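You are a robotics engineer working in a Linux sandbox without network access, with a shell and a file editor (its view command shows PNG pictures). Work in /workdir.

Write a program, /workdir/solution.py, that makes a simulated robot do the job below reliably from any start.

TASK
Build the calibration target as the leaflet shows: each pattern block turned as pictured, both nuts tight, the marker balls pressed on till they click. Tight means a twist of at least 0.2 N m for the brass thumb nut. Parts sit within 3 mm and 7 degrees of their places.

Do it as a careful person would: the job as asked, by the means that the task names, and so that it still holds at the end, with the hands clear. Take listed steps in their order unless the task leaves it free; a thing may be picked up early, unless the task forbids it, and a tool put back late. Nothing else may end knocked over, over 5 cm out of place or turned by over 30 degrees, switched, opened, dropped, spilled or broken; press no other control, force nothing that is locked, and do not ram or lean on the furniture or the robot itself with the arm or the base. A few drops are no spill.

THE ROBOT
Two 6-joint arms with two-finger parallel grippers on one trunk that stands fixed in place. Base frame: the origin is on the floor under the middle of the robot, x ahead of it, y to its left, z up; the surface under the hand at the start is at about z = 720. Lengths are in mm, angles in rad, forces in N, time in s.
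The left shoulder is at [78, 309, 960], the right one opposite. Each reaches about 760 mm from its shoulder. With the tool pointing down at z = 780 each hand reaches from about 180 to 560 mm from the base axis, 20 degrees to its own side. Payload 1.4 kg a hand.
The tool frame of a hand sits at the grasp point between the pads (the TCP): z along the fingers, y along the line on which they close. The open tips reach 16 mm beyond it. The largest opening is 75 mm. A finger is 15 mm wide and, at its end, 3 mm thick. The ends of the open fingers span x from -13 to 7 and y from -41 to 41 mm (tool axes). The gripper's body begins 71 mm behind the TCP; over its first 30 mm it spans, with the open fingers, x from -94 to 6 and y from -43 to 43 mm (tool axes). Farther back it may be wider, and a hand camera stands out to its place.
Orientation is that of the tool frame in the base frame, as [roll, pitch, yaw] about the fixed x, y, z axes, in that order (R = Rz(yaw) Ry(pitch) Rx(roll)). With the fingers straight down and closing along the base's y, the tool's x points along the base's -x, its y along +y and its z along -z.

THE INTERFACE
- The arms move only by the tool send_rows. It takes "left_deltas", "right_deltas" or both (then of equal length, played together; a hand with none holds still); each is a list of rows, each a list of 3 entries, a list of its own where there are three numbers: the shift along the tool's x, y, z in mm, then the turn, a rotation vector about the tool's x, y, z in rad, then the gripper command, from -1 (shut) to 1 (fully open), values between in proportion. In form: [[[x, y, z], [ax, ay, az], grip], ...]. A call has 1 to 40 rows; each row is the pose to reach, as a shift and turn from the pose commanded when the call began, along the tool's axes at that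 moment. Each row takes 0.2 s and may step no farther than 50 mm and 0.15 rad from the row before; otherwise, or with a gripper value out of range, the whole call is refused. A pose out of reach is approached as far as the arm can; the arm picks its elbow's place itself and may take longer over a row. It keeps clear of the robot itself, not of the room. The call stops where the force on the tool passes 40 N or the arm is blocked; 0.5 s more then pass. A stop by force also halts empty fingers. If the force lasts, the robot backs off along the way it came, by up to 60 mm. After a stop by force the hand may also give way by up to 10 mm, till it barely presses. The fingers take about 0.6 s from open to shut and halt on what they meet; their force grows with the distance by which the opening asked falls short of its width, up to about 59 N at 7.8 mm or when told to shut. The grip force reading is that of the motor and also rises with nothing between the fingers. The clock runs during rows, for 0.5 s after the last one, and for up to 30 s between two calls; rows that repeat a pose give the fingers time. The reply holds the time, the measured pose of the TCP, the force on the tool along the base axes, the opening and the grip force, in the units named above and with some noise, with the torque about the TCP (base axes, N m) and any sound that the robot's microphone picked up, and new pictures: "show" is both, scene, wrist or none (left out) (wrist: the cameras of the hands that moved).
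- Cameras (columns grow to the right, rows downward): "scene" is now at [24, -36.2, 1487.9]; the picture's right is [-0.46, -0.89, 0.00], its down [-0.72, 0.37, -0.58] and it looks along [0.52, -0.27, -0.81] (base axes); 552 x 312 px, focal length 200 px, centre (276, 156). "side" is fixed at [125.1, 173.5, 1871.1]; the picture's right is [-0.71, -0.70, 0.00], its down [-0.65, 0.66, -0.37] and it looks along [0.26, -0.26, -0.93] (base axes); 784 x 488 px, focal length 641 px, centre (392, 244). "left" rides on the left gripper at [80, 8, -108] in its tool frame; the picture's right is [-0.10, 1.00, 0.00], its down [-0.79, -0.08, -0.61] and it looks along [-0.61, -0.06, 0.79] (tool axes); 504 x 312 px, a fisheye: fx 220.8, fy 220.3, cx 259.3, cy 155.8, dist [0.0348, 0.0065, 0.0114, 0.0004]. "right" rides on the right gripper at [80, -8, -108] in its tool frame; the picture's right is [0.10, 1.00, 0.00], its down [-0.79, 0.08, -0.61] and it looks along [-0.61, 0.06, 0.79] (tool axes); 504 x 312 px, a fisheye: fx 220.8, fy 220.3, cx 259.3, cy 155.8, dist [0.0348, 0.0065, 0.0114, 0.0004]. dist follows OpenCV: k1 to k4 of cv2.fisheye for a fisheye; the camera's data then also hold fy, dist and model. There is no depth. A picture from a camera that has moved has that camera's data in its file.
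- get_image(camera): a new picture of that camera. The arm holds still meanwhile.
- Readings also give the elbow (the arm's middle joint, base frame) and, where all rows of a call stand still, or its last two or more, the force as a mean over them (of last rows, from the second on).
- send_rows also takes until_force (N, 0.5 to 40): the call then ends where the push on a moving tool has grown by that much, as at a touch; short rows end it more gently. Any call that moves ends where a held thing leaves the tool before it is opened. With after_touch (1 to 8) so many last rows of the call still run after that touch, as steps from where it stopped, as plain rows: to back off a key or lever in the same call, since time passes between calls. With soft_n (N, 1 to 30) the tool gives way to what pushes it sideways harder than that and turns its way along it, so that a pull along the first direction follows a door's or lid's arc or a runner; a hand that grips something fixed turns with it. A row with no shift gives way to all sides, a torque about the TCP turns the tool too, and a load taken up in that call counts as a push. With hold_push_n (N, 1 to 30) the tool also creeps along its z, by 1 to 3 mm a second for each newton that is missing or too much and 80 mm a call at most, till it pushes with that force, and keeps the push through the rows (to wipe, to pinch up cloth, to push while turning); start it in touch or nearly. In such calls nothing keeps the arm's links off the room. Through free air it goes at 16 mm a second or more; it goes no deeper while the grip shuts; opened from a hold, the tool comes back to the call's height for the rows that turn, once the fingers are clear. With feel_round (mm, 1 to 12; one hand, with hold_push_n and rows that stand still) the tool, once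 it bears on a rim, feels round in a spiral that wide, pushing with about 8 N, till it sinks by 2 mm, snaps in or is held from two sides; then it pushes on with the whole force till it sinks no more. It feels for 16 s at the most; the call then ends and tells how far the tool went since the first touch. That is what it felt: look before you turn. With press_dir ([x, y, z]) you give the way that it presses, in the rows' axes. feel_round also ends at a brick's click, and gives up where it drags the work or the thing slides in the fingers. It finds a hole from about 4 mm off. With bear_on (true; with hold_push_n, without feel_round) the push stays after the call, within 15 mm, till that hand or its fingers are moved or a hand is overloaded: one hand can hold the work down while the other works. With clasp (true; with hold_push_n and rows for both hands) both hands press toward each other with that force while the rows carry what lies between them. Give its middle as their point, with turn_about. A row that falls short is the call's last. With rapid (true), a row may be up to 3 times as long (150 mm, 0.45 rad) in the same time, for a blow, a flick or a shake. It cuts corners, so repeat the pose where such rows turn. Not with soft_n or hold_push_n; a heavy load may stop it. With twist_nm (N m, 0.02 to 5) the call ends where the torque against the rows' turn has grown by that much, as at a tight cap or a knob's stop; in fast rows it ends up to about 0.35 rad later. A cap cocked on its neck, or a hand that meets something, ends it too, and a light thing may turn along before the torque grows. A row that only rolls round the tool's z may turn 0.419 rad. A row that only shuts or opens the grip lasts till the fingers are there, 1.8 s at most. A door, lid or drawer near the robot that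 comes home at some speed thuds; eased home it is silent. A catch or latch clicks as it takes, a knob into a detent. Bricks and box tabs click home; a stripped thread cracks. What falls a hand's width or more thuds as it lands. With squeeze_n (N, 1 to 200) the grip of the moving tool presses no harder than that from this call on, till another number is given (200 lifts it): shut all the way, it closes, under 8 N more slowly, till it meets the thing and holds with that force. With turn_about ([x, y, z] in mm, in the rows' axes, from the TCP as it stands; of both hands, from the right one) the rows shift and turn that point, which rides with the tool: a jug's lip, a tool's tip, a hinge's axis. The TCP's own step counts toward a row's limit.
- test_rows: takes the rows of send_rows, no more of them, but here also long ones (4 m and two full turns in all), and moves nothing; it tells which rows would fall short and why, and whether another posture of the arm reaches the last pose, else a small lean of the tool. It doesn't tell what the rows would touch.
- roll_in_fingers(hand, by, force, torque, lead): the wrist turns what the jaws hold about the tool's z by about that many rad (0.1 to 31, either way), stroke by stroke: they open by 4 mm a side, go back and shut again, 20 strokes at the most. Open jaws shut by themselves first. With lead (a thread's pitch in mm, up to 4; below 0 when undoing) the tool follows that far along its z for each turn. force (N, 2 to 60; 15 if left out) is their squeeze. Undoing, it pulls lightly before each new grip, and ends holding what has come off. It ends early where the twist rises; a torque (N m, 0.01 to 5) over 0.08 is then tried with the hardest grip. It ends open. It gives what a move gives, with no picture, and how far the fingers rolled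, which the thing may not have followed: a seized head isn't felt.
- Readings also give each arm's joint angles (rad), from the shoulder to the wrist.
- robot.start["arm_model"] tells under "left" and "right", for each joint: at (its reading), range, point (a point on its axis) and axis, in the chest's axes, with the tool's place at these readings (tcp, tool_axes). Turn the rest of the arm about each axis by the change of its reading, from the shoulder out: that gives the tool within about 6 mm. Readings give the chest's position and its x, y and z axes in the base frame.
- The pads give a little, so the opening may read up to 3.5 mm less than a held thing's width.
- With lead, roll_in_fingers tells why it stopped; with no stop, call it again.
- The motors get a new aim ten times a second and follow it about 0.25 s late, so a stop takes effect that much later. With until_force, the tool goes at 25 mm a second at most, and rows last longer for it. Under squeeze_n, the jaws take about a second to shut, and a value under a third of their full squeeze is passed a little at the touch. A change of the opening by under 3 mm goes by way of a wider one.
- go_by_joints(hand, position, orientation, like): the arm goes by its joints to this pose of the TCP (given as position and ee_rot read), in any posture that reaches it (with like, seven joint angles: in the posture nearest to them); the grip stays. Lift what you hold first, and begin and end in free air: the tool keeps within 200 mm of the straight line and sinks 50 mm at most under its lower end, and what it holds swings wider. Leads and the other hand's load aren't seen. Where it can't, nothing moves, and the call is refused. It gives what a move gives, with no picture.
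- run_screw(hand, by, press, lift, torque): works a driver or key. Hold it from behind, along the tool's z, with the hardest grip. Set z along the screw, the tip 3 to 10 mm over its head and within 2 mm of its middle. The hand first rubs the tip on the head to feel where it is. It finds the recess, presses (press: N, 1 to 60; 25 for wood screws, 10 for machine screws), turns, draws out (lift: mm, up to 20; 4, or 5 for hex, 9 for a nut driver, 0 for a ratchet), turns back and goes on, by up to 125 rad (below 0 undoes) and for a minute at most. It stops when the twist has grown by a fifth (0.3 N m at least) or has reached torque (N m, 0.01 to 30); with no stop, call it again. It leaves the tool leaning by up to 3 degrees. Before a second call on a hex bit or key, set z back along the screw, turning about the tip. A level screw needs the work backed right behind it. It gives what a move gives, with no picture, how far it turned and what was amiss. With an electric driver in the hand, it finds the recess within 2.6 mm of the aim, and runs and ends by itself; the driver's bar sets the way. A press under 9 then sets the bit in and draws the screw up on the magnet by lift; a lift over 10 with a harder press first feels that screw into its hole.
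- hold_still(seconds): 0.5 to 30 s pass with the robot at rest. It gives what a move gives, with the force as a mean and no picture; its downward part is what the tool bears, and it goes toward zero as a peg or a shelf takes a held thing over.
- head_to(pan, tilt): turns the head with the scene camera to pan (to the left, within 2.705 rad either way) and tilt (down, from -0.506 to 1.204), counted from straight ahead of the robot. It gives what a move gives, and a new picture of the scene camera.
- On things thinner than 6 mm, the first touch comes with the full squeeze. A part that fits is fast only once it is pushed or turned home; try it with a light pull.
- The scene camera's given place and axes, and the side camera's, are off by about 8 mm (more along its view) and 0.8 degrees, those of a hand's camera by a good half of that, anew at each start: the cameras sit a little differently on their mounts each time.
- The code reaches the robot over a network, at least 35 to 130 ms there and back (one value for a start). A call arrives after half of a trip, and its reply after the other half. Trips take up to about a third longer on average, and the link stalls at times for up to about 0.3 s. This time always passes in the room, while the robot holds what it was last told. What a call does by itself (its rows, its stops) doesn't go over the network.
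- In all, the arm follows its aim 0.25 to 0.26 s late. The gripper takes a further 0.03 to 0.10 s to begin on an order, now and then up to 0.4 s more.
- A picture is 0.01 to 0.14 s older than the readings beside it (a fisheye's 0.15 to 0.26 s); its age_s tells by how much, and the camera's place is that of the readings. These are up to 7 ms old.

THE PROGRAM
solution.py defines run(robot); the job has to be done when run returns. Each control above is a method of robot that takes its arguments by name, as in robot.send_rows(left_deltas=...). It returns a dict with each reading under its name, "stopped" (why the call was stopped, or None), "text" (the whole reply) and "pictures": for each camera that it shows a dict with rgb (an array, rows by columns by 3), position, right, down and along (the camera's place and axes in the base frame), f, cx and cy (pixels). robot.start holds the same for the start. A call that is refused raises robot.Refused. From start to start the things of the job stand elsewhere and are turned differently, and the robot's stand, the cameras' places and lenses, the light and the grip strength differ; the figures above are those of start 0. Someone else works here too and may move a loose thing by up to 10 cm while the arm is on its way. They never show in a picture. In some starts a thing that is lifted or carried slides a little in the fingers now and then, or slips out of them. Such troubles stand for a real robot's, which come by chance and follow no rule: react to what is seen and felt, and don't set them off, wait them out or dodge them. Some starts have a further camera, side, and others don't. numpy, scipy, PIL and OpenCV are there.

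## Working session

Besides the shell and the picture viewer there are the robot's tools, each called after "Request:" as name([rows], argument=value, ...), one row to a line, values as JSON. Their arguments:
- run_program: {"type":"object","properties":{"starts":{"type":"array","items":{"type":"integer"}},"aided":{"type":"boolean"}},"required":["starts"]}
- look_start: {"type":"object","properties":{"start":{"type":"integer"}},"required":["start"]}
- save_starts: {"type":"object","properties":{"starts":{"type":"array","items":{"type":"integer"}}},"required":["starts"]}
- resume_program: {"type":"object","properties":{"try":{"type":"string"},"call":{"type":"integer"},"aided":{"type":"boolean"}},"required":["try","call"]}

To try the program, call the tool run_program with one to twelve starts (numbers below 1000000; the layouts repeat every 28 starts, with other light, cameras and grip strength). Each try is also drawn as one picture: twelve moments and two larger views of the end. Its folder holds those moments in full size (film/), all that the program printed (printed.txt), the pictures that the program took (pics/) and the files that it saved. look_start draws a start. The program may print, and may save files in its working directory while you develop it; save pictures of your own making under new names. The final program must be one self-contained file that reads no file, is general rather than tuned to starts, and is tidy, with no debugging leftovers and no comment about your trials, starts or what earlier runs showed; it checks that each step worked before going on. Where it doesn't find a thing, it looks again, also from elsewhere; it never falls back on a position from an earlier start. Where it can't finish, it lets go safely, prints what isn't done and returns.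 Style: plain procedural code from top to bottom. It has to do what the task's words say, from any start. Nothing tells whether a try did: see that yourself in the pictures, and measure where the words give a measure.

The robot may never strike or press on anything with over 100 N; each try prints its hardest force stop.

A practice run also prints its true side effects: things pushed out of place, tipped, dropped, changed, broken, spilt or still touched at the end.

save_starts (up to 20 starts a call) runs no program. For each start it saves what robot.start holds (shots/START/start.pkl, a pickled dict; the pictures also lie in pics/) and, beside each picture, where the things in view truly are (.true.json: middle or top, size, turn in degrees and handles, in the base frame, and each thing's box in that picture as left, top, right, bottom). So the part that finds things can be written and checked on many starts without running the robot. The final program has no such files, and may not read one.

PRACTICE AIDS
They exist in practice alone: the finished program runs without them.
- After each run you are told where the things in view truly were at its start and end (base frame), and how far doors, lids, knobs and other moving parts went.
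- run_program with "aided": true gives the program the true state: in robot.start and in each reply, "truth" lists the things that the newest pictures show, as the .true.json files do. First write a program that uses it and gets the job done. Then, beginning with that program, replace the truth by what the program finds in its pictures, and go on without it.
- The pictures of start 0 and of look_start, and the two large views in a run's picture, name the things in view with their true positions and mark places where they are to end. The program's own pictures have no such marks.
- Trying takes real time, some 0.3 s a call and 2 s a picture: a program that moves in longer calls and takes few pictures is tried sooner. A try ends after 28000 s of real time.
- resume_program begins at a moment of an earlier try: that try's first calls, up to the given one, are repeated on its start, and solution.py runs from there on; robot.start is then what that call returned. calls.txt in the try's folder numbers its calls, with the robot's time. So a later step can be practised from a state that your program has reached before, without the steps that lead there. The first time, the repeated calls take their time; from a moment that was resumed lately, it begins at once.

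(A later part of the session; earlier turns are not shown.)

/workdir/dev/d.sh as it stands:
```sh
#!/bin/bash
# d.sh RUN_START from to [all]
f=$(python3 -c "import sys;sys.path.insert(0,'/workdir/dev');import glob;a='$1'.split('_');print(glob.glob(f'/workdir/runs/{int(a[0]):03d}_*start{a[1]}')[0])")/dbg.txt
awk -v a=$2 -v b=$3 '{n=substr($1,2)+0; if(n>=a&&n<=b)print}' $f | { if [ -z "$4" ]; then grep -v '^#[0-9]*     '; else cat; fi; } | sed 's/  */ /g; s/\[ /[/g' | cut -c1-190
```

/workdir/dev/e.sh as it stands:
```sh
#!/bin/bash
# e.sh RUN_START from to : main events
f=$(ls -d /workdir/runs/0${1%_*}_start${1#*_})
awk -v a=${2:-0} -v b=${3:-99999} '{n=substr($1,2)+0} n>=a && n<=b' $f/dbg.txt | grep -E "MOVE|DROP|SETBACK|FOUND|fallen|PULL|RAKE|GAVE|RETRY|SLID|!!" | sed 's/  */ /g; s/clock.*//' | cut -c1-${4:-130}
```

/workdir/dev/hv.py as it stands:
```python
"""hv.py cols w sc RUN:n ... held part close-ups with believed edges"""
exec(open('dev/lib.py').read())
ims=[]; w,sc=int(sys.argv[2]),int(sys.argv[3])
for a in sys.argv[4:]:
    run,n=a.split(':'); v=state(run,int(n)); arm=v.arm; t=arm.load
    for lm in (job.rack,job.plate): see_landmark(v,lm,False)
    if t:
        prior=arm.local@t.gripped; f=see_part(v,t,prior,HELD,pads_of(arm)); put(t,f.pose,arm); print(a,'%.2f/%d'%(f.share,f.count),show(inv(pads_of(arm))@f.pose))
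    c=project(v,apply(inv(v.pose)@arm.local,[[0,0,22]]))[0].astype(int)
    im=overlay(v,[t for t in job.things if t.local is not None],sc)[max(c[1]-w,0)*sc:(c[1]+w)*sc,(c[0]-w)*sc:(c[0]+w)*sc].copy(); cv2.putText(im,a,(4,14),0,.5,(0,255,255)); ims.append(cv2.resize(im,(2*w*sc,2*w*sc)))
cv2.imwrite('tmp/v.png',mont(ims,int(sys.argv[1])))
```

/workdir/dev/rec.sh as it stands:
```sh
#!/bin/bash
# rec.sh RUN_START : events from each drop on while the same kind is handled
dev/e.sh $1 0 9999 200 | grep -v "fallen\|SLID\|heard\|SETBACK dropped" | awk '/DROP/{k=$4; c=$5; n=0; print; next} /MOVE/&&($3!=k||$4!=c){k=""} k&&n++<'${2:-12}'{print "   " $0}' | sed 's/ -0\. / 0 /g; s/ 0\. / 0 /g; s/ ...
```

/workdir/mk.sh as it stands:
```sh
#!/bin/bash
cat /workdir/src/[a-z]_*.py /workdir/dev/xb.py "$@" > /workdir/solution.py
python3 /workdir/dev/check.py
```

```bash
cd /workdir && for s in 216 217 218 220; do echo == $s; dev/rec.sh 35_$s 8; done
```

```text
== 216
#48 !! DROP bar white [ 392 -170 778 -5 3 -25.5]
   #56 FOUND bar [ 405 -157 720 0 0 -6.9] off 178.3
   #56 MOVE bar white right 0 tilt 8 [ 405 -157 -6.9] -> [ 385 -223 720 ] 
   #72 PULL [551 -46 720 0 0 0.6] [425 -15 720 0 0 0.4]
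   #84 MOVE bar white right 0 tilt 16 [ 382 -224 -120 ] -> [430 -16 736.1] 
#473 !! DROP block yellow [ 367 -111 779 -2 1 11.5]
   #488 FOUND block [ 223 -118 720 0 0 103.4] off 158.4
   #488 MOVE block yellow right 1 tilt -33 [ 223 -118 103.4] -> [260 -48 720 ] 
   #504 MOVE block yellow right 0 tilt 25 [260 -47 30.2] -> [ 379 -110 733.9] 
#636 !! DROP post black [484 -1 777 0 0 -0.5]
   #652 FOUND post [617 102 725 91 -52 91.1] off 201.4
   #652 MOVE post black left 8 tilt 49 [617 102 91.1] -> [285 128 725.7] 
   #678 FOUND post [287 20 725 -69 -69 -69.5] off 240.4
   #678 MOVE post black left 3 tilt 49 [287 20 -69.5] -> [484 83 735.6] 
   #683 SETBACK the black post has moved
   #690 FOUND post [286 124 725 69 -69 69.8] off 233.7
   #690 MOVE post black left 3 tilt -33 [286 124 69.8] -> [476 85 739.5] 
   #718 MOVE post black left 0 tilt 25 [486 84 -1.1] -> [486 -3 735 ] 
#755 !! DROP post red [425 388 772 0 0 16.5]
   #818 !! GAVE UP the red post isn't to be found
#833 !! DROP post blue [485 120 774 -0 0 3.1]
   #848 FOUND post [508 123 725 123 -8 123.4] off 105.9
   #848 MOVE post blue left 7 tilt 33 [508 123 123.4] -> [ 285 -183 725.7] 
   #872 FOUND post [ 284 -184 725 69 -69 69.3] off 389.2
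   #872 MOVE post blue right 3 tilt -33 [ 284 -184 69.3] -> [485 82 734.8] 
#910 !! DROP ball pearl [384 282 830 0 -0 19.8]
   #918 FOUND ball [397 302 735 106 -14 129.3] off 409.8
   #918 MOVE ball pearl left 1 tilt 11 [397 302 129.3] -> [276 160 729.5] 
   #949 FOUND ball [266 159 729 -80 -46 -97 ] off 354.9
   #949 MOVE ball pearl left 1 tilt -30 [266 159 -97 ] -> [285 151 720 ] 
   #972 FOUND ball [285 147 720 0 0 -61.1] off 309.9
   #972 MOVE ball pearl right 0 tilt 25 [285 147 -61.1] -> [480 -84 790.2] 
   #999 MOVE ball pearl right 0 tilt 41 [401 231 19.7] -> [ 501 -126 813.9] 
   #1000 !! right hand out of reach, approached as far as the arm can: row 25 (row 25: the arm would
#1059 !! DROP ball pearl [483 85 856 0 0 -30.7]
   #1074 FOUND ball [442 233 736 -51 -68 -60.8] off 211.5
   #1074 SETBACK no way to grip the ball
   #1082 FOUND ball [442 233 736 -52 -68 -61 ] off 211.7
   #1082 SETBACK no way to grip the ball
   #1090 FOUND ball [442 232 736 -51 -68 -61 ] off 211.3
   #1090 SETBACK no way to grip the ball
   #1098 FOUND ball [442 232 736 -51 -67 -61 ] off 211.2
   #1098 SETBACK no way to grip the ball
== 217
#48 !! DROP bar white [ 333 -359 764 0 0 89.8]
   #56 FOUND bar [ 322 -348 720 0 0 -77.9] off 327.1
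   #56 MOVE bar white right 0 tilt 8 [ 322 -348 -77.9] -> [ 335 -384 720 ] 
#437 !! DROP block purple [ 388 -240 778 -1 2 -13 ]
   #445 FOUND block [ 393 -259 742 0 0 -32.8] off 36.7
   #445 MOVE block purple right 0 tilt 16 [ 393 -259 -32.8] -> [ 387 -224 733.3] 
#478 !! DROP block yellow [ 500 -319 772 1 1 19.3]
   #493 FOUND block [ 535 -350 720 0 0 26.1] off 169.7
   #493 MOVE block yellow right 0 tilt 16 [ 535 -350 26.1] -> [ 386 -271 733.6] 
#530 !! DROP level lime [ 533 -248 774 0 0 23.6]
   #545 FOUND level [ 531 -330 736 104 146 0 ] off 162.1
   #545 MOVE level lime right 5 tilt -41 [ 531 -330 0 ] -> [ 406 -466 732.8] 
   #570 FOUND level [ 410 -454 732 43 -82 43.8] off 291.0
   #570 MOVE level lime right 1 tilt 49 [ 410 -454 43.8] -> [ 385 -459 720 ] 
   #593 FOUND level [ 385 -462 736 -125 128 0 ] off 318.3
   #593 MOVE level lime right 4 tilt -41 [ 385 -462 0 ] -> [ 406 -466 732.8] 
   #617 FOUND level [ 410 -454 732 44 -81 44.6] off 290.8
   #617 MOVE level lime right 1 tilt 49 [ 410 -454 44.6] -> [ 385 -459 720 ] 
#1328 !! DROP post blue [498 -0 778 -0 0 -7.9]
   #1344 FOUND post [ 488 81 734 0 -0 -150.7] off 156.8
   #1344 MOVE post blue right 0 tilt 33 [ 488 81 -150.7] -> [491 -75 735.1] 
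   #1368 RETRY post [-0 0 -0.]
   #1387 SETBACK the post doesn't sit right
   #1394 FOUND post [524 -58 734 0 0 160.2] off 35.7
   #1394 MOVE post blue right 0 tilt 25 [524 -58 160.2] -> [492 -74 733.8] 
== 218
#122 !! DROP nut brass [ 462 -272 763 0 0 15.1]
   #137 FOUND nut [ 429 -336 720 0 -0 -120 ] off 409.9
   #137 MOVE nut brass right 0 tilt 25 [ 429 -336 -120 ] -> [428 72 744.7] 
   #265 MOVE nut brass right 0 tilt 16 [ 396 -282 0 ] -> [ 426 -102 748.8] 
#433 !! DROP block white [ 376 -227 755 -6 -1 -179.7]
   #441 FOUND block [ 376 -232 720 0 0 136.5] off 262.8
   #441 MOVE block white right 0 tilt 16 [ 376 -232 136.5] -> [ 410 -239 720 ] 
   #459 MOVE block white right 0 tilt 16 [ 410 -239 29.7] -> [377 31 733.3] 
#517 !! DROP block purple [393 -82 781 -0 0 0.3]
   #532 FOUND block [ 380 -147 735 88 16 16.4] off 115.6
   #532 MOVE block purple right 1 tilt -41 [ 380 -147 16.4] -> [ 435 -239 720 ] 
   #537 !! right hand out of reach, approached as far as the arm can: row 9 (row 9: joint 4 at its e
   #538 SETBACK the right hand was stopped
   #539 MOVE block purple right 1 tilt -41 [ 377 -145 86.3] -> [ 435 -239 720 ] 
   #543 !! right hand out of reach, approached as far as the arm can: row 33 (row 33: joint 4 at its
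   #544 SETBACK the right hand was stopped
   #545 MOVE block purple right 1 tilt -41 [ 381 -146 19 ] -> [ 435 -239 720 ] 
#569 !! DROP block yellow [ 412 -110 778 -0 0 -3.7]
   #584 FOUND block [ 441 -222 744 -19 178 0 ] off 168.9
   #584 MOVE block yellow right 5 tilt -41 [ 441 -222 0 ] -> [285 173 735.7] 
   #608 FOUND block [285 177 735 -69 -69 -69.6] off 327.9
   #608 MOVE block yellow left 1 tilt -41 [285 177 -69.6] -> [260 10 720 ] 
   #612 !! left hand out of reach, approached as far as the arm can: row 17 (row 17: the arm would m
   #612 SETBACK the left hand was stopped
   #614 MOVE block yellow left 1 tilt -41 [283 176 125.2] -> [260 10 720 ] 
   #635 FOUND block [265 3 720 0 0 90.6] off 159.8
#673 !! DROP level lime [ 603 -164 755 -0 0 1.4]
   #681 FOUND level [ 599 -195 720 0 -0 -112.5] off 181.6
   #681 MOVE level lime right 0 tilt 25 [ 599 -195 -112.5] -> [496 -47 731.3] 
   #706 RETRY level [ 0 0 0 ]
   #715 RETRY level [-0 0 -0.]
   #724 RETRY level [-1 -0 0 ]
#840 !! DROP post red [496 256 837 0 0 19.2]
   #855 FOUND post [429 310 739 81 -60 81.8] off 268.7
   #855 SETBACK no way to grip the post
   #863 FOUND post [429 309 739 81 -60 81.7] off 267.8
   #863 SETBACK no way to grip the post
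   #871 FOUND post [429 309 739 81 -60 81.7] off 267.7
   #871 SETBACK no way to grip the post
   #879 FOUND post [429 310 739 81 -60 81.9] off 268.2
   #879 SETBACK no way to grip the post
#919 !! DROP ball pearl [501 20 865 0 0 -5.7]
   #948 FOUND ball [ 769 -654 720 0 0 0 ] off 647.0
   #948 SETBACK no way to grip the ball
   #1005 FOUND ball [498 120 720 0 0 0 ] off 215.1
   #1005 MOVE ball pearl left 0 tilt 33 [498 120 0 ] -> [475 -82 789.1] 
   #1031 MOVE ball pearl left 0 tilt 41 [453 224 29.1] -> [ 499 -120 814.3] 
   #1053 MOVE ball pearl left 0 tilt 24 [425 270 29.7] -> [480 88 813.2] 
   #1075 MOVE ball pearl left 0 tilt 24 [478 178 29.7] -> [481 1 839 ] 
== 220
#49 !! DROP bar white [318 37 760 0 -0 178.9]
   #64 FOUND bar [373 43 730 5 78 -6.7] off 211.8
#436 !! DROP block green [ 539 -217 776 -0 0 -51.9]
   #451 FOUND block [ 528 -278 720 0 0 -60 ] off 428.3
   #451 MOVE block green right 0 tilt 25 [ 528 -278 -60 ] -> [387 126 731.5] 
#616 !! DROP post blue [450 336 849 0 0 4.3]
   #631 FOUND post [463 356 736 132 -12 111.6] off 441.4
   #631 MOVE post blue left 7 tilt 15 [463 356 111.6] -> [280 430 725.7] 
   #655 FOUND post [277 428 725 -47 -80 -47 ] off 609.8
   #655 MOVE post blue left 3 tilt -33 [277 428 -47 ] -> [487 -28 731 ] 
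   #680 MOVE post blue right 0 tilt 25 [488 -28 1 ] -> [513 -68 735.6] 
#721 !! DROP post red [528 86 832 -0 0 -45.1]
   #736 FOUND post [551 226 725 -86 -56 -86.3] off 313.7
   #736 MOVE post red left 7 tilt 25 [551 226 -86.3] -> [ 271 -111 725.7] 
   #760 FOUND post [ 271 -104 725 90 -52 90.8] off 247.3
   #760 MOVE post red right 3 tilt -33 [ 271 -104 90.8] -> [487 -29 735.3] 
#798 !! DROP post black [495 144 772 0 0 -16.9]
   #813 FOUND post [470 234 723 61 -61 73.7] off 160.1
   #813 MOVE post black right 2 tilt 38 [470 234 73.7] -> [490 51 733.8] 
```

```bash
cd /workdir && dev/d.sh 35_212 169 420 | grep -v "at \[" | cut -c1-110 | awk 'NR<8||NR>26&&NR<50'; export OMP_NUM_THREADS=1; python3 dev/hv.py 3 40 4 35_213:650 35_213:675 35_213:699 35_214:706 35_214:683 35_212:400
```

```text
#169 MOVE nut brass left 0.12 tilt 16 [307. -66.3 -119.7] -> [436.3 86.9 749.2] clock 411.2 cpu 82
#176 grip miss [0.5 1.5 -0.1]
#178 gripped 23.5 [-2. 0.1 0.3 0.2 -0.3 0.1]
#193 sits 1.00/67 [-0.2 0.2 -8.6 0.3 0.9 0. ]
#197 nut height -4.5
#202 stroke 0.0 [0.03] 23.7 [-2.1 0.2 0. -0.1 -0.2 -0. ]
#205 nut height -5.1
#285 nut height -5.1
#290 stroke 0.08 [0.0] 23.7 [0.5 0.2 -1.2 0. 0.2 -0. ]
#293 nut height -5.2
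#298 stroke 0.07 [-0.01] 23.5 [-0.8 0.7 -0.8 -0.1 0. -0.1]
#301 nut height -5.2
#306 stroke 0.03 [0.01] 23.2 [0.5 -0.1 -0.7 -0.1 0.1 0.1]
#309 nut height -5.4
#314 stroke 0.0 [0.04] 23.2 [0.2 0.3 -1.1 -0.1 0. -0.2]
#317 nut height -5.2
#322 stroke 0.05 [-0.04] 23.2 [-0.3 -0.5 -0.7 -0. 0.1 -0.4]
#325 nut height -4.0
#330 stroke 0.03 [0.0] 23.7 [-0. 0.4 -0.3 -0.2 -0.2 -0.3]
#333 nut height -5.3
#338 stroke 0.05 [0.0] 23.7 [0.3 -0.7 -2. 0. 0. -0.1]
#341 nut height -4.4
#346 stroke 0.05 [0.01] 23.7 [1.3 0.7 -1.3 -0.2 0.3 -0.4]
#349 nut height -5.0
#354 stroke 0.07 [0.0] 23.5 [0.1 0.3 -0.7 -0.2 -0.2 -0.4]
#357 nut height -5.2
#362 stroke 0.03 [0.01] 23.2 [-0.3 0.3 -1.3 -0.2 -0.3 -0.1]
#369 nut height -3.5
#374 stroke 0.01 [0.04] 23.2 [-0.5 -0. -0.5 -0. -0.2 -0.3]
#377 nut height -4.9
```

```bash
cd /workdir && ./mk.sh && wc -l src/*.py
```

```text
unused ['finger_shapes', 'os', 'sys']
attributes never set {'default_rng', 'keep', 'choice', 'uniform'}
  166 src/a_geo.py
  121 src/b_shapes.py
   94 src/c_kit.py
  152 src/d_vis.py
  157 src/e_arm.py
  119 src/f_see.py
  108 src/g_find.py
  118 src/g_g_fallen.py
  404 src/h_plan.py
  149 src/i_survey.py
  547 src/j_do.py
 2135 total
```

View /workdir/tmp/v.png

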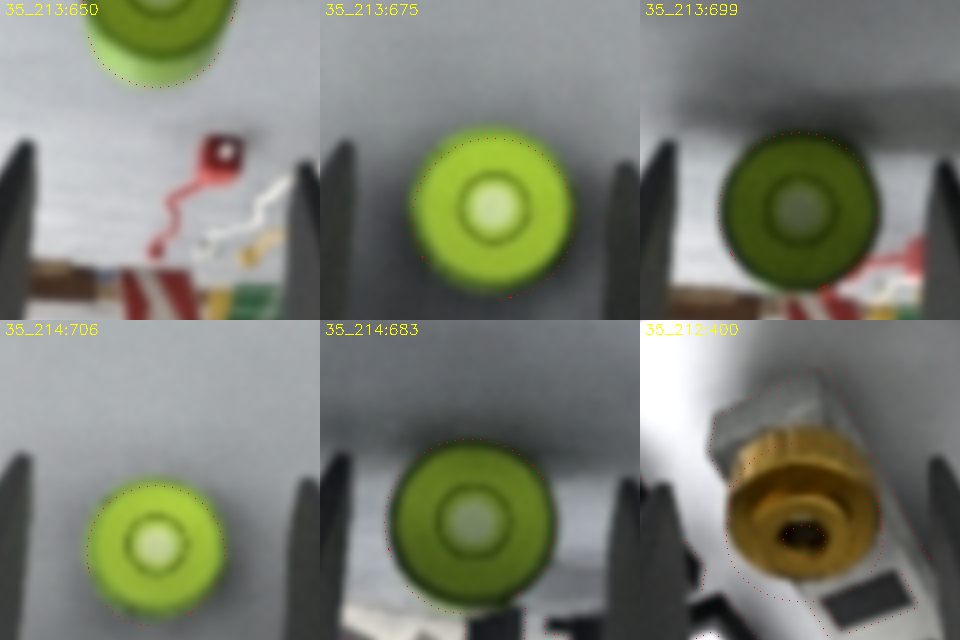

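```bash
cd /workdir && cat src/a_geo.py src/b_shapes.py src/c_kit.py
```

```text
"""Builds the calibration target with two soft arms, guided by the cameras on their hands.

Lengths are in mm and angles in rad. A pose is a 4 x 4 matrix in the base frame; a thing's
frame lies in the middle of its underside.
"""
from functools import cache
from itertools import combinations, islice, product
from types import SimpleNamespace as Record

import cv2
import numpy as np
from scipy.linalg import block_diag
from scipy.optimize import linear_sum_assignment
from scipy.spatial import ConvexHull
from scipy.spatial.transform import Rotation

TABLE = 720.0
SIDE = {"left": 1.0, "right": -1.0}
X, Y, Z = np.eye(3)
job = Record()


class Setback(Exception):
    """A step didn't work and has to be begun again."""


def must(worked, what):
    if not worked:
        raise Setback(what)


# ---------------------------------------------------------------- poses

def rx(a):
    c, s = np.cos(a), np.sin(a)
    return np.array([[1, 0, 0], [0, c, -s], [0, s, c]])


def ry(a):
    c, s = np.cos(a), np.sin(a)
    return np.array([[c, 0, s], [0, 1, 0], [-s, 0, c]])


def rz(a):
    c, s = np.cos(a), np.sin(a)
    return np.array([[c, -s, 0], [s, c, 0], [0, 0, 1]])


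def pose(R, p=(0, 0, 0)):
    T = np.eye(4)
    T[:3, :3] = R
    T[:3, 3] = p
    return T


def shift(p):
    return pose(np.eye(3), p)


def on_table(x, y, yaw):
    return pose(rz(yaw), [x, y, TABLE])


def inv(T):
    return pose(T[:3, :3].T, -T[:3, :3].T @ T[:3, 3])


def apply(T, P):
    return np.asarray(P, float) @ T[:3, :3].T + T[:3, 3]


def twist(v):
    return pose(cv2.Rodrigues(np.array(v[3:], float))[0], v[:3])


def untwist(T):
    return np.r_[T[:3, 3], Rotation.from_matrix(T[:3, :3]).as_rotvec()]


def yaw_of(T):
    return np.arctan2(T[1, 0] - T[0, 1], T[0, 0] + T[1, 1])


def settled(T):
    return on_table(*T[:2, 3], yaw_of(T))


def lean_of(T):
    return np.arccos(np.clip(T[2, 2], -1, 1))


def wrap(a):
    return (a + np.pi) % (2 * np.pi) - np.pi


def norm(v):
    return np.linalg.norm(v, axis=-1)


def slopes(f, x, step=1e-4):
    """Jacobian of f at x."""
    base = f(x)
    return np.array([(f(x + step * e) - base) / step for e in np.eye(len(x))]).T


def spread_about(F, T, sizes):
    """The covariance, in the frame T, of independent shifts and turns along the axes of the frame F."""
    G = slopes(lambda v: untwist(inv(T) @ F @ twist(v) @ inv(F) @ T), np.zeros(6)) * sizes
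    return G @ G.T


# ---------------------------------------------------------------- the arms' geometry

UPPER_ARM, FOREARM, WRIST = 264.0, np.hypot(245.0, 60.0), 74.0
FOREARM_BEND = np.arctan2(60.0, 245.0)
WRIST_TO_TOOL = np.array([44.0, 0, 166.3])
JOINT_LOW = np.array([-2.55, -1.536, 0.24, -1.536, -1.536, -2.059])
JOINT_HIGH = np.array([2.55, 2.059, 3.054, 1.536, 1.536, 2.059])
DOWN = np.diag([-1.0, 1.0, -1.0])


def shoulder(hand):
    return np.array([60.0, 300 * SIDE[hand], 960.0])


def forward(hand, q):
    pitch, fore = q[1] + q[2] + q[3], q[1] + q[2] - FOREARM_BEND
    out = 20 + UPPER_ARM * np.sin(q[1]) + FOREARM * np.sin(fore) + WRIST * np.sin(pitch)
    up = UPPER_ARM * np.cos(q[1]) + FOREARM * np.cos(fore) + WRIST * np.cos(pitch)
    R = rz(q[0]) @ ry(pitch - np.pi) @ rx(q[4]) @ rz(q[5]) @ DOWN
    return pose(R, shoulder(hand) + rz(q[0]) @ [out, 0, up] + R @ WRIST_TO_TOOL)


def backward(hand, T):
    """Joint angles for a tool pose; out of reach, the elbow comes out straight."""
    R = T[:3, :3]
    w = T[:3, 3] - R @ WRIST_TO_TOOL - shoulder(hand)
    swing = np.arctan2(w[1], w[0])
    M = rz(-swing) @ R @ DOWN
    lean = np.arctan2(M[0, 2], M[2, 2])
    out, up = np.hypot(w[0], w[1]) - 20 + WRIST * np.sin(lean), w[2] + WRIST * np.cos(lean)
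    bend = np.arccos(np.clip((out ** 2 + up ** 2 - UPPER_ARM ** 2 - FOREARM ** 2) / (2 * UPPER_ARM * FOREARM), -1, 1))
    upper = np.arctan2(out, up) - np.arctan2(FOREARM * np.sin(bend), UPPER_ARM + FOREARM * np.cos(bend))
    elbow = bend + FOREARM_BEND
    return np.array([swing, upper, elbow, lean + np.pi - upper - elbow,
                     -np.arcsin(np.clip(M[1, 2], -1, 1)), np.arctan2(M[1, 0], M[1, 1])])


def room_to_move(q):
    """How far (rad) a posture is from the joints' ends and from a straight elbow."""
    return min((q - JOINT_LOW).min(), (JOINT_HIGH - q).min(), (q[2] - FOREARM_BEND) / 4)


def tool_pose(p, heading, tilt):
    """The tool at p, its fingers tilted from straight down toward the heading."""
    return pose(rz(heading) @ ry(-tilt) @ DOWN, p)


def heading_of(tool):
    return np.arctan2(-tool[0, 1], tool[1, 1])


def bearing(hand, p):
    return np.arctan2(p[1] - shoulder(hand)[1], p[0] - shoulder(hand)[0])


# ---------------------------------------------------------------- shapes

COLOURS = {
    "table": (125, 128, 130), "plate": (125, 128, 130), "black": (28, 28, 30), "steel": (190, 190, 195),
    "white": (190, 192, 192), "green": (25, 110, 60), "orange": (185, 90, 30), "purple": (115, 70, 165),
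    "yellow": (175, 145, 25), "brass": (140, 105, 30), "lime": (125, 165, 35), "wood": (150, 110, 65),
    "red": (140, 30, 30), "blue": (30, 65, 145), "pearl": (175, 177, 177),
}
NAMES = list(COLOURS)
PALETTE = np.array(list(COLOURS.values()), float)
DRUM = np.array([rz(k * np.pi / 6) @ [1, 0, z] for k in range(12) for z in (-1, 1)]) / 2


def shape(kind, colour, centre, corners, **more):
    return Record(kind=kind, colour=NAMES.index(colour), centre=np.array(centre, float), corners=corners,
                  half=corners.max(0), radius=norm(corners).max(), **more)


def solid(colour, corners):
    """The convex body with these corners."""
    corners = np.array(corners, float)
    centre = (corners.min(0) + corners.max(0)) / 2
    corners -= centre
    planes = np.unique(ConvexHull(corners).equations.round(7), axis=0)
    touch = (np.abs(corners @ planes[:, :3].T + planes[:, 3]) < 1e-3).astype(int)
    lines = corners[np.argwhere(np.triu(touch @ touch.T >= 2, 1))]
    if np.ptp(corners[:, 2]) < 1:
        lines = lines[lines[:, :, 2].min(1) > 0]
    return shape("solid", colour, centre, corners, planes=planes, lines=lines)


def box(colour, x, y, low, high, length, width):
    return solid(colour, list(product((x - length / 2, x + length / 2), (y - width / 2, y + width / 2), (low, high))))


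def tube(colour, x, y, low, high, outer, inner=0.0):
    return shape("tube", colour, (x, y, (low + high) / 2), DRUM * [outer, outer, high - low], bore=inner / 2)


def sphere(colour, x, y, z, diameter):
    return shape("sphere", colour, (x, y, z), DRUM * diameter)


def corners_of(shapes):
    return np.concatenate([part.centre + part.corners for part in shapes])


def moved_shapes(shapes, by):
    return [Record(**{**vars(part), "centre": part.centre + by}) for part in shapes]


def hit(part, eye, d):
    """Distance along each ray to a shape; inf for a miss."""
    o, h = eye - part.centre, part.half
    if part.kind == "sphere":
        b = d @ o
        q = b * b - o @ o + h[0] ** 2
        return np.where((q > 0) & (b < 0), -b - np.sqrt(np.abs(q)), np.inf)
    if part.kind == "solid":
        rate = d @ part.planes[:, :3].T + 1e-12
        t = -(part.planes[:, :3] @ o + part.planes[:, 3]) / rate
        near, far = np.where(rate < 0, t, -np.inf).max(1), np.where(rate > 0, t, np.inf).min(1)
        return np.where((near < far) & (near > 0), near, np.inf)
    flat, rise = d[:, 0] ** 2 + d[:, 1] ** 2 + 1e-12, d[:, 2] + 1e-12
    middle = -(d[:, :2] @ o[:2]) / flat
    q = middle ** 2 - (o[:2] @ o[:2] - h[0] ** 2) / flat
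    near = np.maximum(middle - np.sqrt(np.abs(q)), -o[2] / rise - h[2] / np.abs(rise))
    far = np.minimum(middle + np.sqrt(np.abs(q)), -o[2] / rise + h[2] / np.abs(rise))
    bore = np.sqrt(np.maximum(q - (h[0] ** 2 - part.bore ** 2) / flat, 0))
    near = np.where(np.abs(near - middle) < bore, middle + bore, near)
    return np.where((q > 0) & (near < far) & (near > 0), near, np.inf)


def cast(camera, bodies, d):
    """Distance, colour and body that each of a camera's rays meets first. Bodies are pairs of pose and shapes."""
    depth, colour, owner = np.full(len(d), np.inf), np.zeros(len(d), int), np.full(len(d), -1)
    for n, (T, shapes) in enumerate(bodies):
        local = inv(T) @ camera
        eye, ways = local[:3, 3], d @ local[:3, :3].T
        for part in shapes:
            to = part.centre - eye
            clear = to @ to - part.radius ** 2
            near = np.flatnonzero(ways @ to > np.sqrt(clear)) if clear > 0 else np.arange(len(d))
            if len(near):
                t = hit(part, eye, ways[near])
                first = t < depth[near]
                depth[near[first]], colour[near[first]], owner[near[first]] = t[first], part.colour, n
    return depth, colour, owner


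def shape_edges(part, eye, focal):
    """Points about two pixels apart along a shape's edges and outlines, with their tangents."""
    o, h = eye - part.centre, part.half
    step = 2.0 * norm(o) / focal
    lines, circles = [], []
    if part.kind == "solid":
        lines = part.lines
    elif part.kind == "tube":
        circles = [(Z * z, X, Y, r) for z in (-h[2], h[2]) for r in (h[0], part.bore) if r > 0]
        spread = np.arccos(min(1.0, h[0] / max(np.hypot(o[0], o[1]), 1e-6)))
        rims = [rz(np.arctan2(o[1], o[0]) + s * spread) @ X * h[0] for s in (-1, 1)]
        lines = [(p - Z * h[2], p + Z * h[2]) for p in rims]
    else:
        u = np.cross(o, [0.01, 0.02, 1.0])
        v = np.cross(o, u)
        share = h[0] ** 2 / (o @ o)
        circles = [(o * share, u / norm(u), v / norm(v), h[0] * np.sqrt(max(1 - share, 0)))]
    points, tangents = [], []
    for a, b in lines:
        length = np.sqrt((b - a) @ (b - a))
        n = int(length / step)
        points.append((a + b) / 2 + (np.arange(n) - (n - 1) / 2)[:, None] * (b - a) * (step / length))
        tangents.append(np.ones((n, 1)) * (b - a) / length)
    for middle, u, v, r in circles:
        n = max(8, int(2 * np.pi * r / step))
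        a = np.arange(n)[:, None] * (2 * np.pi / n)
        points.append(middle + r * (np.cos(a) * u + np.sin(a) * v))
        tangents.append(np.cos(a) * v - np.sin(a) * u)
    return part.centre + np.concatenate(points), np.concatenate(tangents)


# ---------------------------------------------------------------- the kit, as the leaflet shows it

DECK = 14.0
PATTERNS = {"green": "111100100", "white": "010010111", "orange": "111100111",
            "purple": "001111001", "yellow": "001011111"}
POCKETS = [(-58.0, 92.0 - 46 * k) for k in range(5)]
SOCKETS = [("blue", 44.0, 104.0), ("red", 66.0, 60.0), ("black", 46.0, 16.0),
           ("red", 42.0, -66.0), ("blue", 66.0, -106.0)]
RING = (62.0, -28.0)
STUDS = [(-8.0, 88.0), (-8.0, -88.0)]
STUD_TOP = 40.0
SHAFT = {"black": 105.0, "blue": 80.0, "red": 55.0}
PIN = 7.0
RACK_PITCH, RACK_ROW, RACK_TOP = 53.0, 32.0, 10.0

# width: across the grip; grip: the height at which it is held; sides: ways to grip it, seen from above;
# alike: turns in which it looks the same; lever: how far out a wrong turn tells;
# rim: how far above its seat it enters; catch: from how far aside it does so;
# rest: how far above its seat it comes to rest by itself.
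KINDS = {
    "bar": Record(width=22.0, grip=11.5, sides=2, alike=2, lever=88.0, rim=26.0, catch=1.8, rest=0.0),
    "nut": Record(width=24.5, grip=13.0, sides=24, alike=24, lever=0.0, rim=12.5, catch=1.0, rest=5.0),
    "block": Record(width=31.5, grip=21.0, sides=4, alike=1, lever=16.0, rim=8.0, catch=1.1, rest=0.0),
    "level": Record(width=25.5, grip=16.5, sides=24, alike=24, lever=0.0, rim=7.5, catch=1.0, rest=0.7),
    "post": Record(width=12.0, grip=43.0, sides=24, alike=24, lever=0.0, rim=21.0, catch=1.6, rest=0.0),
    "ball": Record(width=21.0, grip=18.0, sides=24, alike=24, lever=0.0, rim=7.0, catch=1.6, rest=0.0),
}


def leaflet_steps():
    """Every part's seat on the plate, in the leaflet's order. Posts go in toward the rack, balls from low to high."""
    rack = apply(inv(place_of(job.plate)), place_of(job.rack)[:3, 3])
    far_first = sorted(SOCKETS, key=lambda socket: -norm(rack[:2] - socket[1:]))
    low_first = sorted(far_first, key=lambda socket: SHAFT[socket[0]])
    seats = [("bar", "white", STUDS[0][0], 0, 0)] + [("nut", "brass", x, y, 14) for x, y in STUDS]
    seats += [("block", colour, x, y, 0) for colour, (x, y) in zip(PATTERNS, POCKETS)] + [("level", "lime", *RING, 0)]
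    seats += [("post", colour, x, y, 0) for colour, x, y in far_first]
    seats += [("ball", "pearl", x, y, SHAFT[colour]) for colour, x, y in low_first]
    return [Record(kind=kind, colour=colour, on=job.plate, local=shift([x, y, DECK + z]), part=None,
                   filled=False, done=False)
            for kind, colour, x, y, z in seats]


def plate_shapes():
    shapes = [box("plate", 0, 0, 0, DECK, 170, 250), tube("black", *RING, DECK, DECK + 6, 34, 27.3)]
    for (x, y), s in product(POCKETS, (-18, 18)):
        shapes += [box("black", x + s, y, DECK, DECK + 8, 3, 39), box("black", x, y + s, DECK, DECK + 8, 33, 3)]
    shapes += [tube("black", x, y, DECK, DECK + 21, 21, 12.8) for _, x, y in SOCKETS]
    return shapes + [tube("plate", x, y, DECK, STUD_TOP, 6) for x, y in STUDS]


def rack_shapes():
    holders = [tube("wood", RACK_ROW, k * RACK_PITCH, RACK_TOP, RACK_TOP + 17, 23) for k in range(-2, 3)]
    return [box("wood", 0, 0, 0, RACK_TOP, 114, 260)] + holders


def part_shapes(kind, colour):
    if kind == "bar":
        stripes = [box("black", 0, 20 * k, 14, 14.2, 16, 10) for k in range(-3, 4)]
        holes = [tube("black", 0, y, 14, 14.02, 7.4) for _, y in STUDS]
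        return [box(colour, 0, 0, 0, 14, 22, 204)] + stripes + holes
    if kind == "block":
        cells = [box("black", (1 - k // 3) * 7.8, (1 - k % 3) * 7.8, 24, 24.2, 7.81, 7.81)
                 for k in range(9) if PATTERNS[colour][k] == "1"]
        return [box(colour, 0, 0, 0, 24, 31.4, 31.4)] + cells
    if kind == "nut":
        return [tube(colour, 0, 0, 4.3, 14.5, 24.8), tube(colour, 0, 0, 0, 4.3, 14), tube("black", 0, 0, -0.02, 14.52, 6.6)]
    if kind == "level":
        return [tube(colour, 0, 0, 0, 16, 25.5)]
    if kind == "post":
        return [tube(colour, 0, 0, 0, SHAFT[colour], 11.4), tube("plate", 0, 0, SHAFT[colour], SHAFT[colour] + PIN, 4.5)]
    return [sphere(colour, 0, 0, 18, 22), tube("black", 0, 0, 0, 10.5, 15.5)]


def finger_shapes(side):
    """One finger, in the tool's axes from the middle of its pad."""
    tip = [(-7.2, 0, 14.7), (-7.2, 2.6, 14.7), (4.7, 0, 17.5), (6, 0, 16.7), (6, 2.6, 16.7)]
    knuckle = [(6, 0, -10.6), (6, 7.5, -10.6), (-28.7, 0.8, -10.6), (-28.7, 7.5, -10.6)]
    root = [(6, 25.9, -55.5), (6, 2.5, -68), (6, 26, -68), (-77, 2.5, -68), (-77, 26, -68)]
    return [solid("black", np.array(corners) * [1, side, 1]) for corners in (tip + knuckle, knuckle + root)]


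MARKS = {"level": [tube("white", 0, 0, 16.3, 16.32, 6.2)]}
FINGERS = {side: finger_shapes(side) for side in (-1, 1)}
LEAFLET = [box("white", 250 + high / 4, 0, 0, high, 280, 420) for high in range(40, 321, 40)]
HAND = [box("black", -44, 0, -200, -71, 100, 86), box("black", 40, 0, -140, -112, 80, 24),
        box("black", 86, 0, -130, -99, 30, 40)]
WRIST_ROOM = [tube("black", 0, 0, -35, -34, 170)]


def finger_bodies(T, gap):
    return [(T @ shift(Y * side * gap / 2), shapes) for side, shapes in FINGERS.items()]
```

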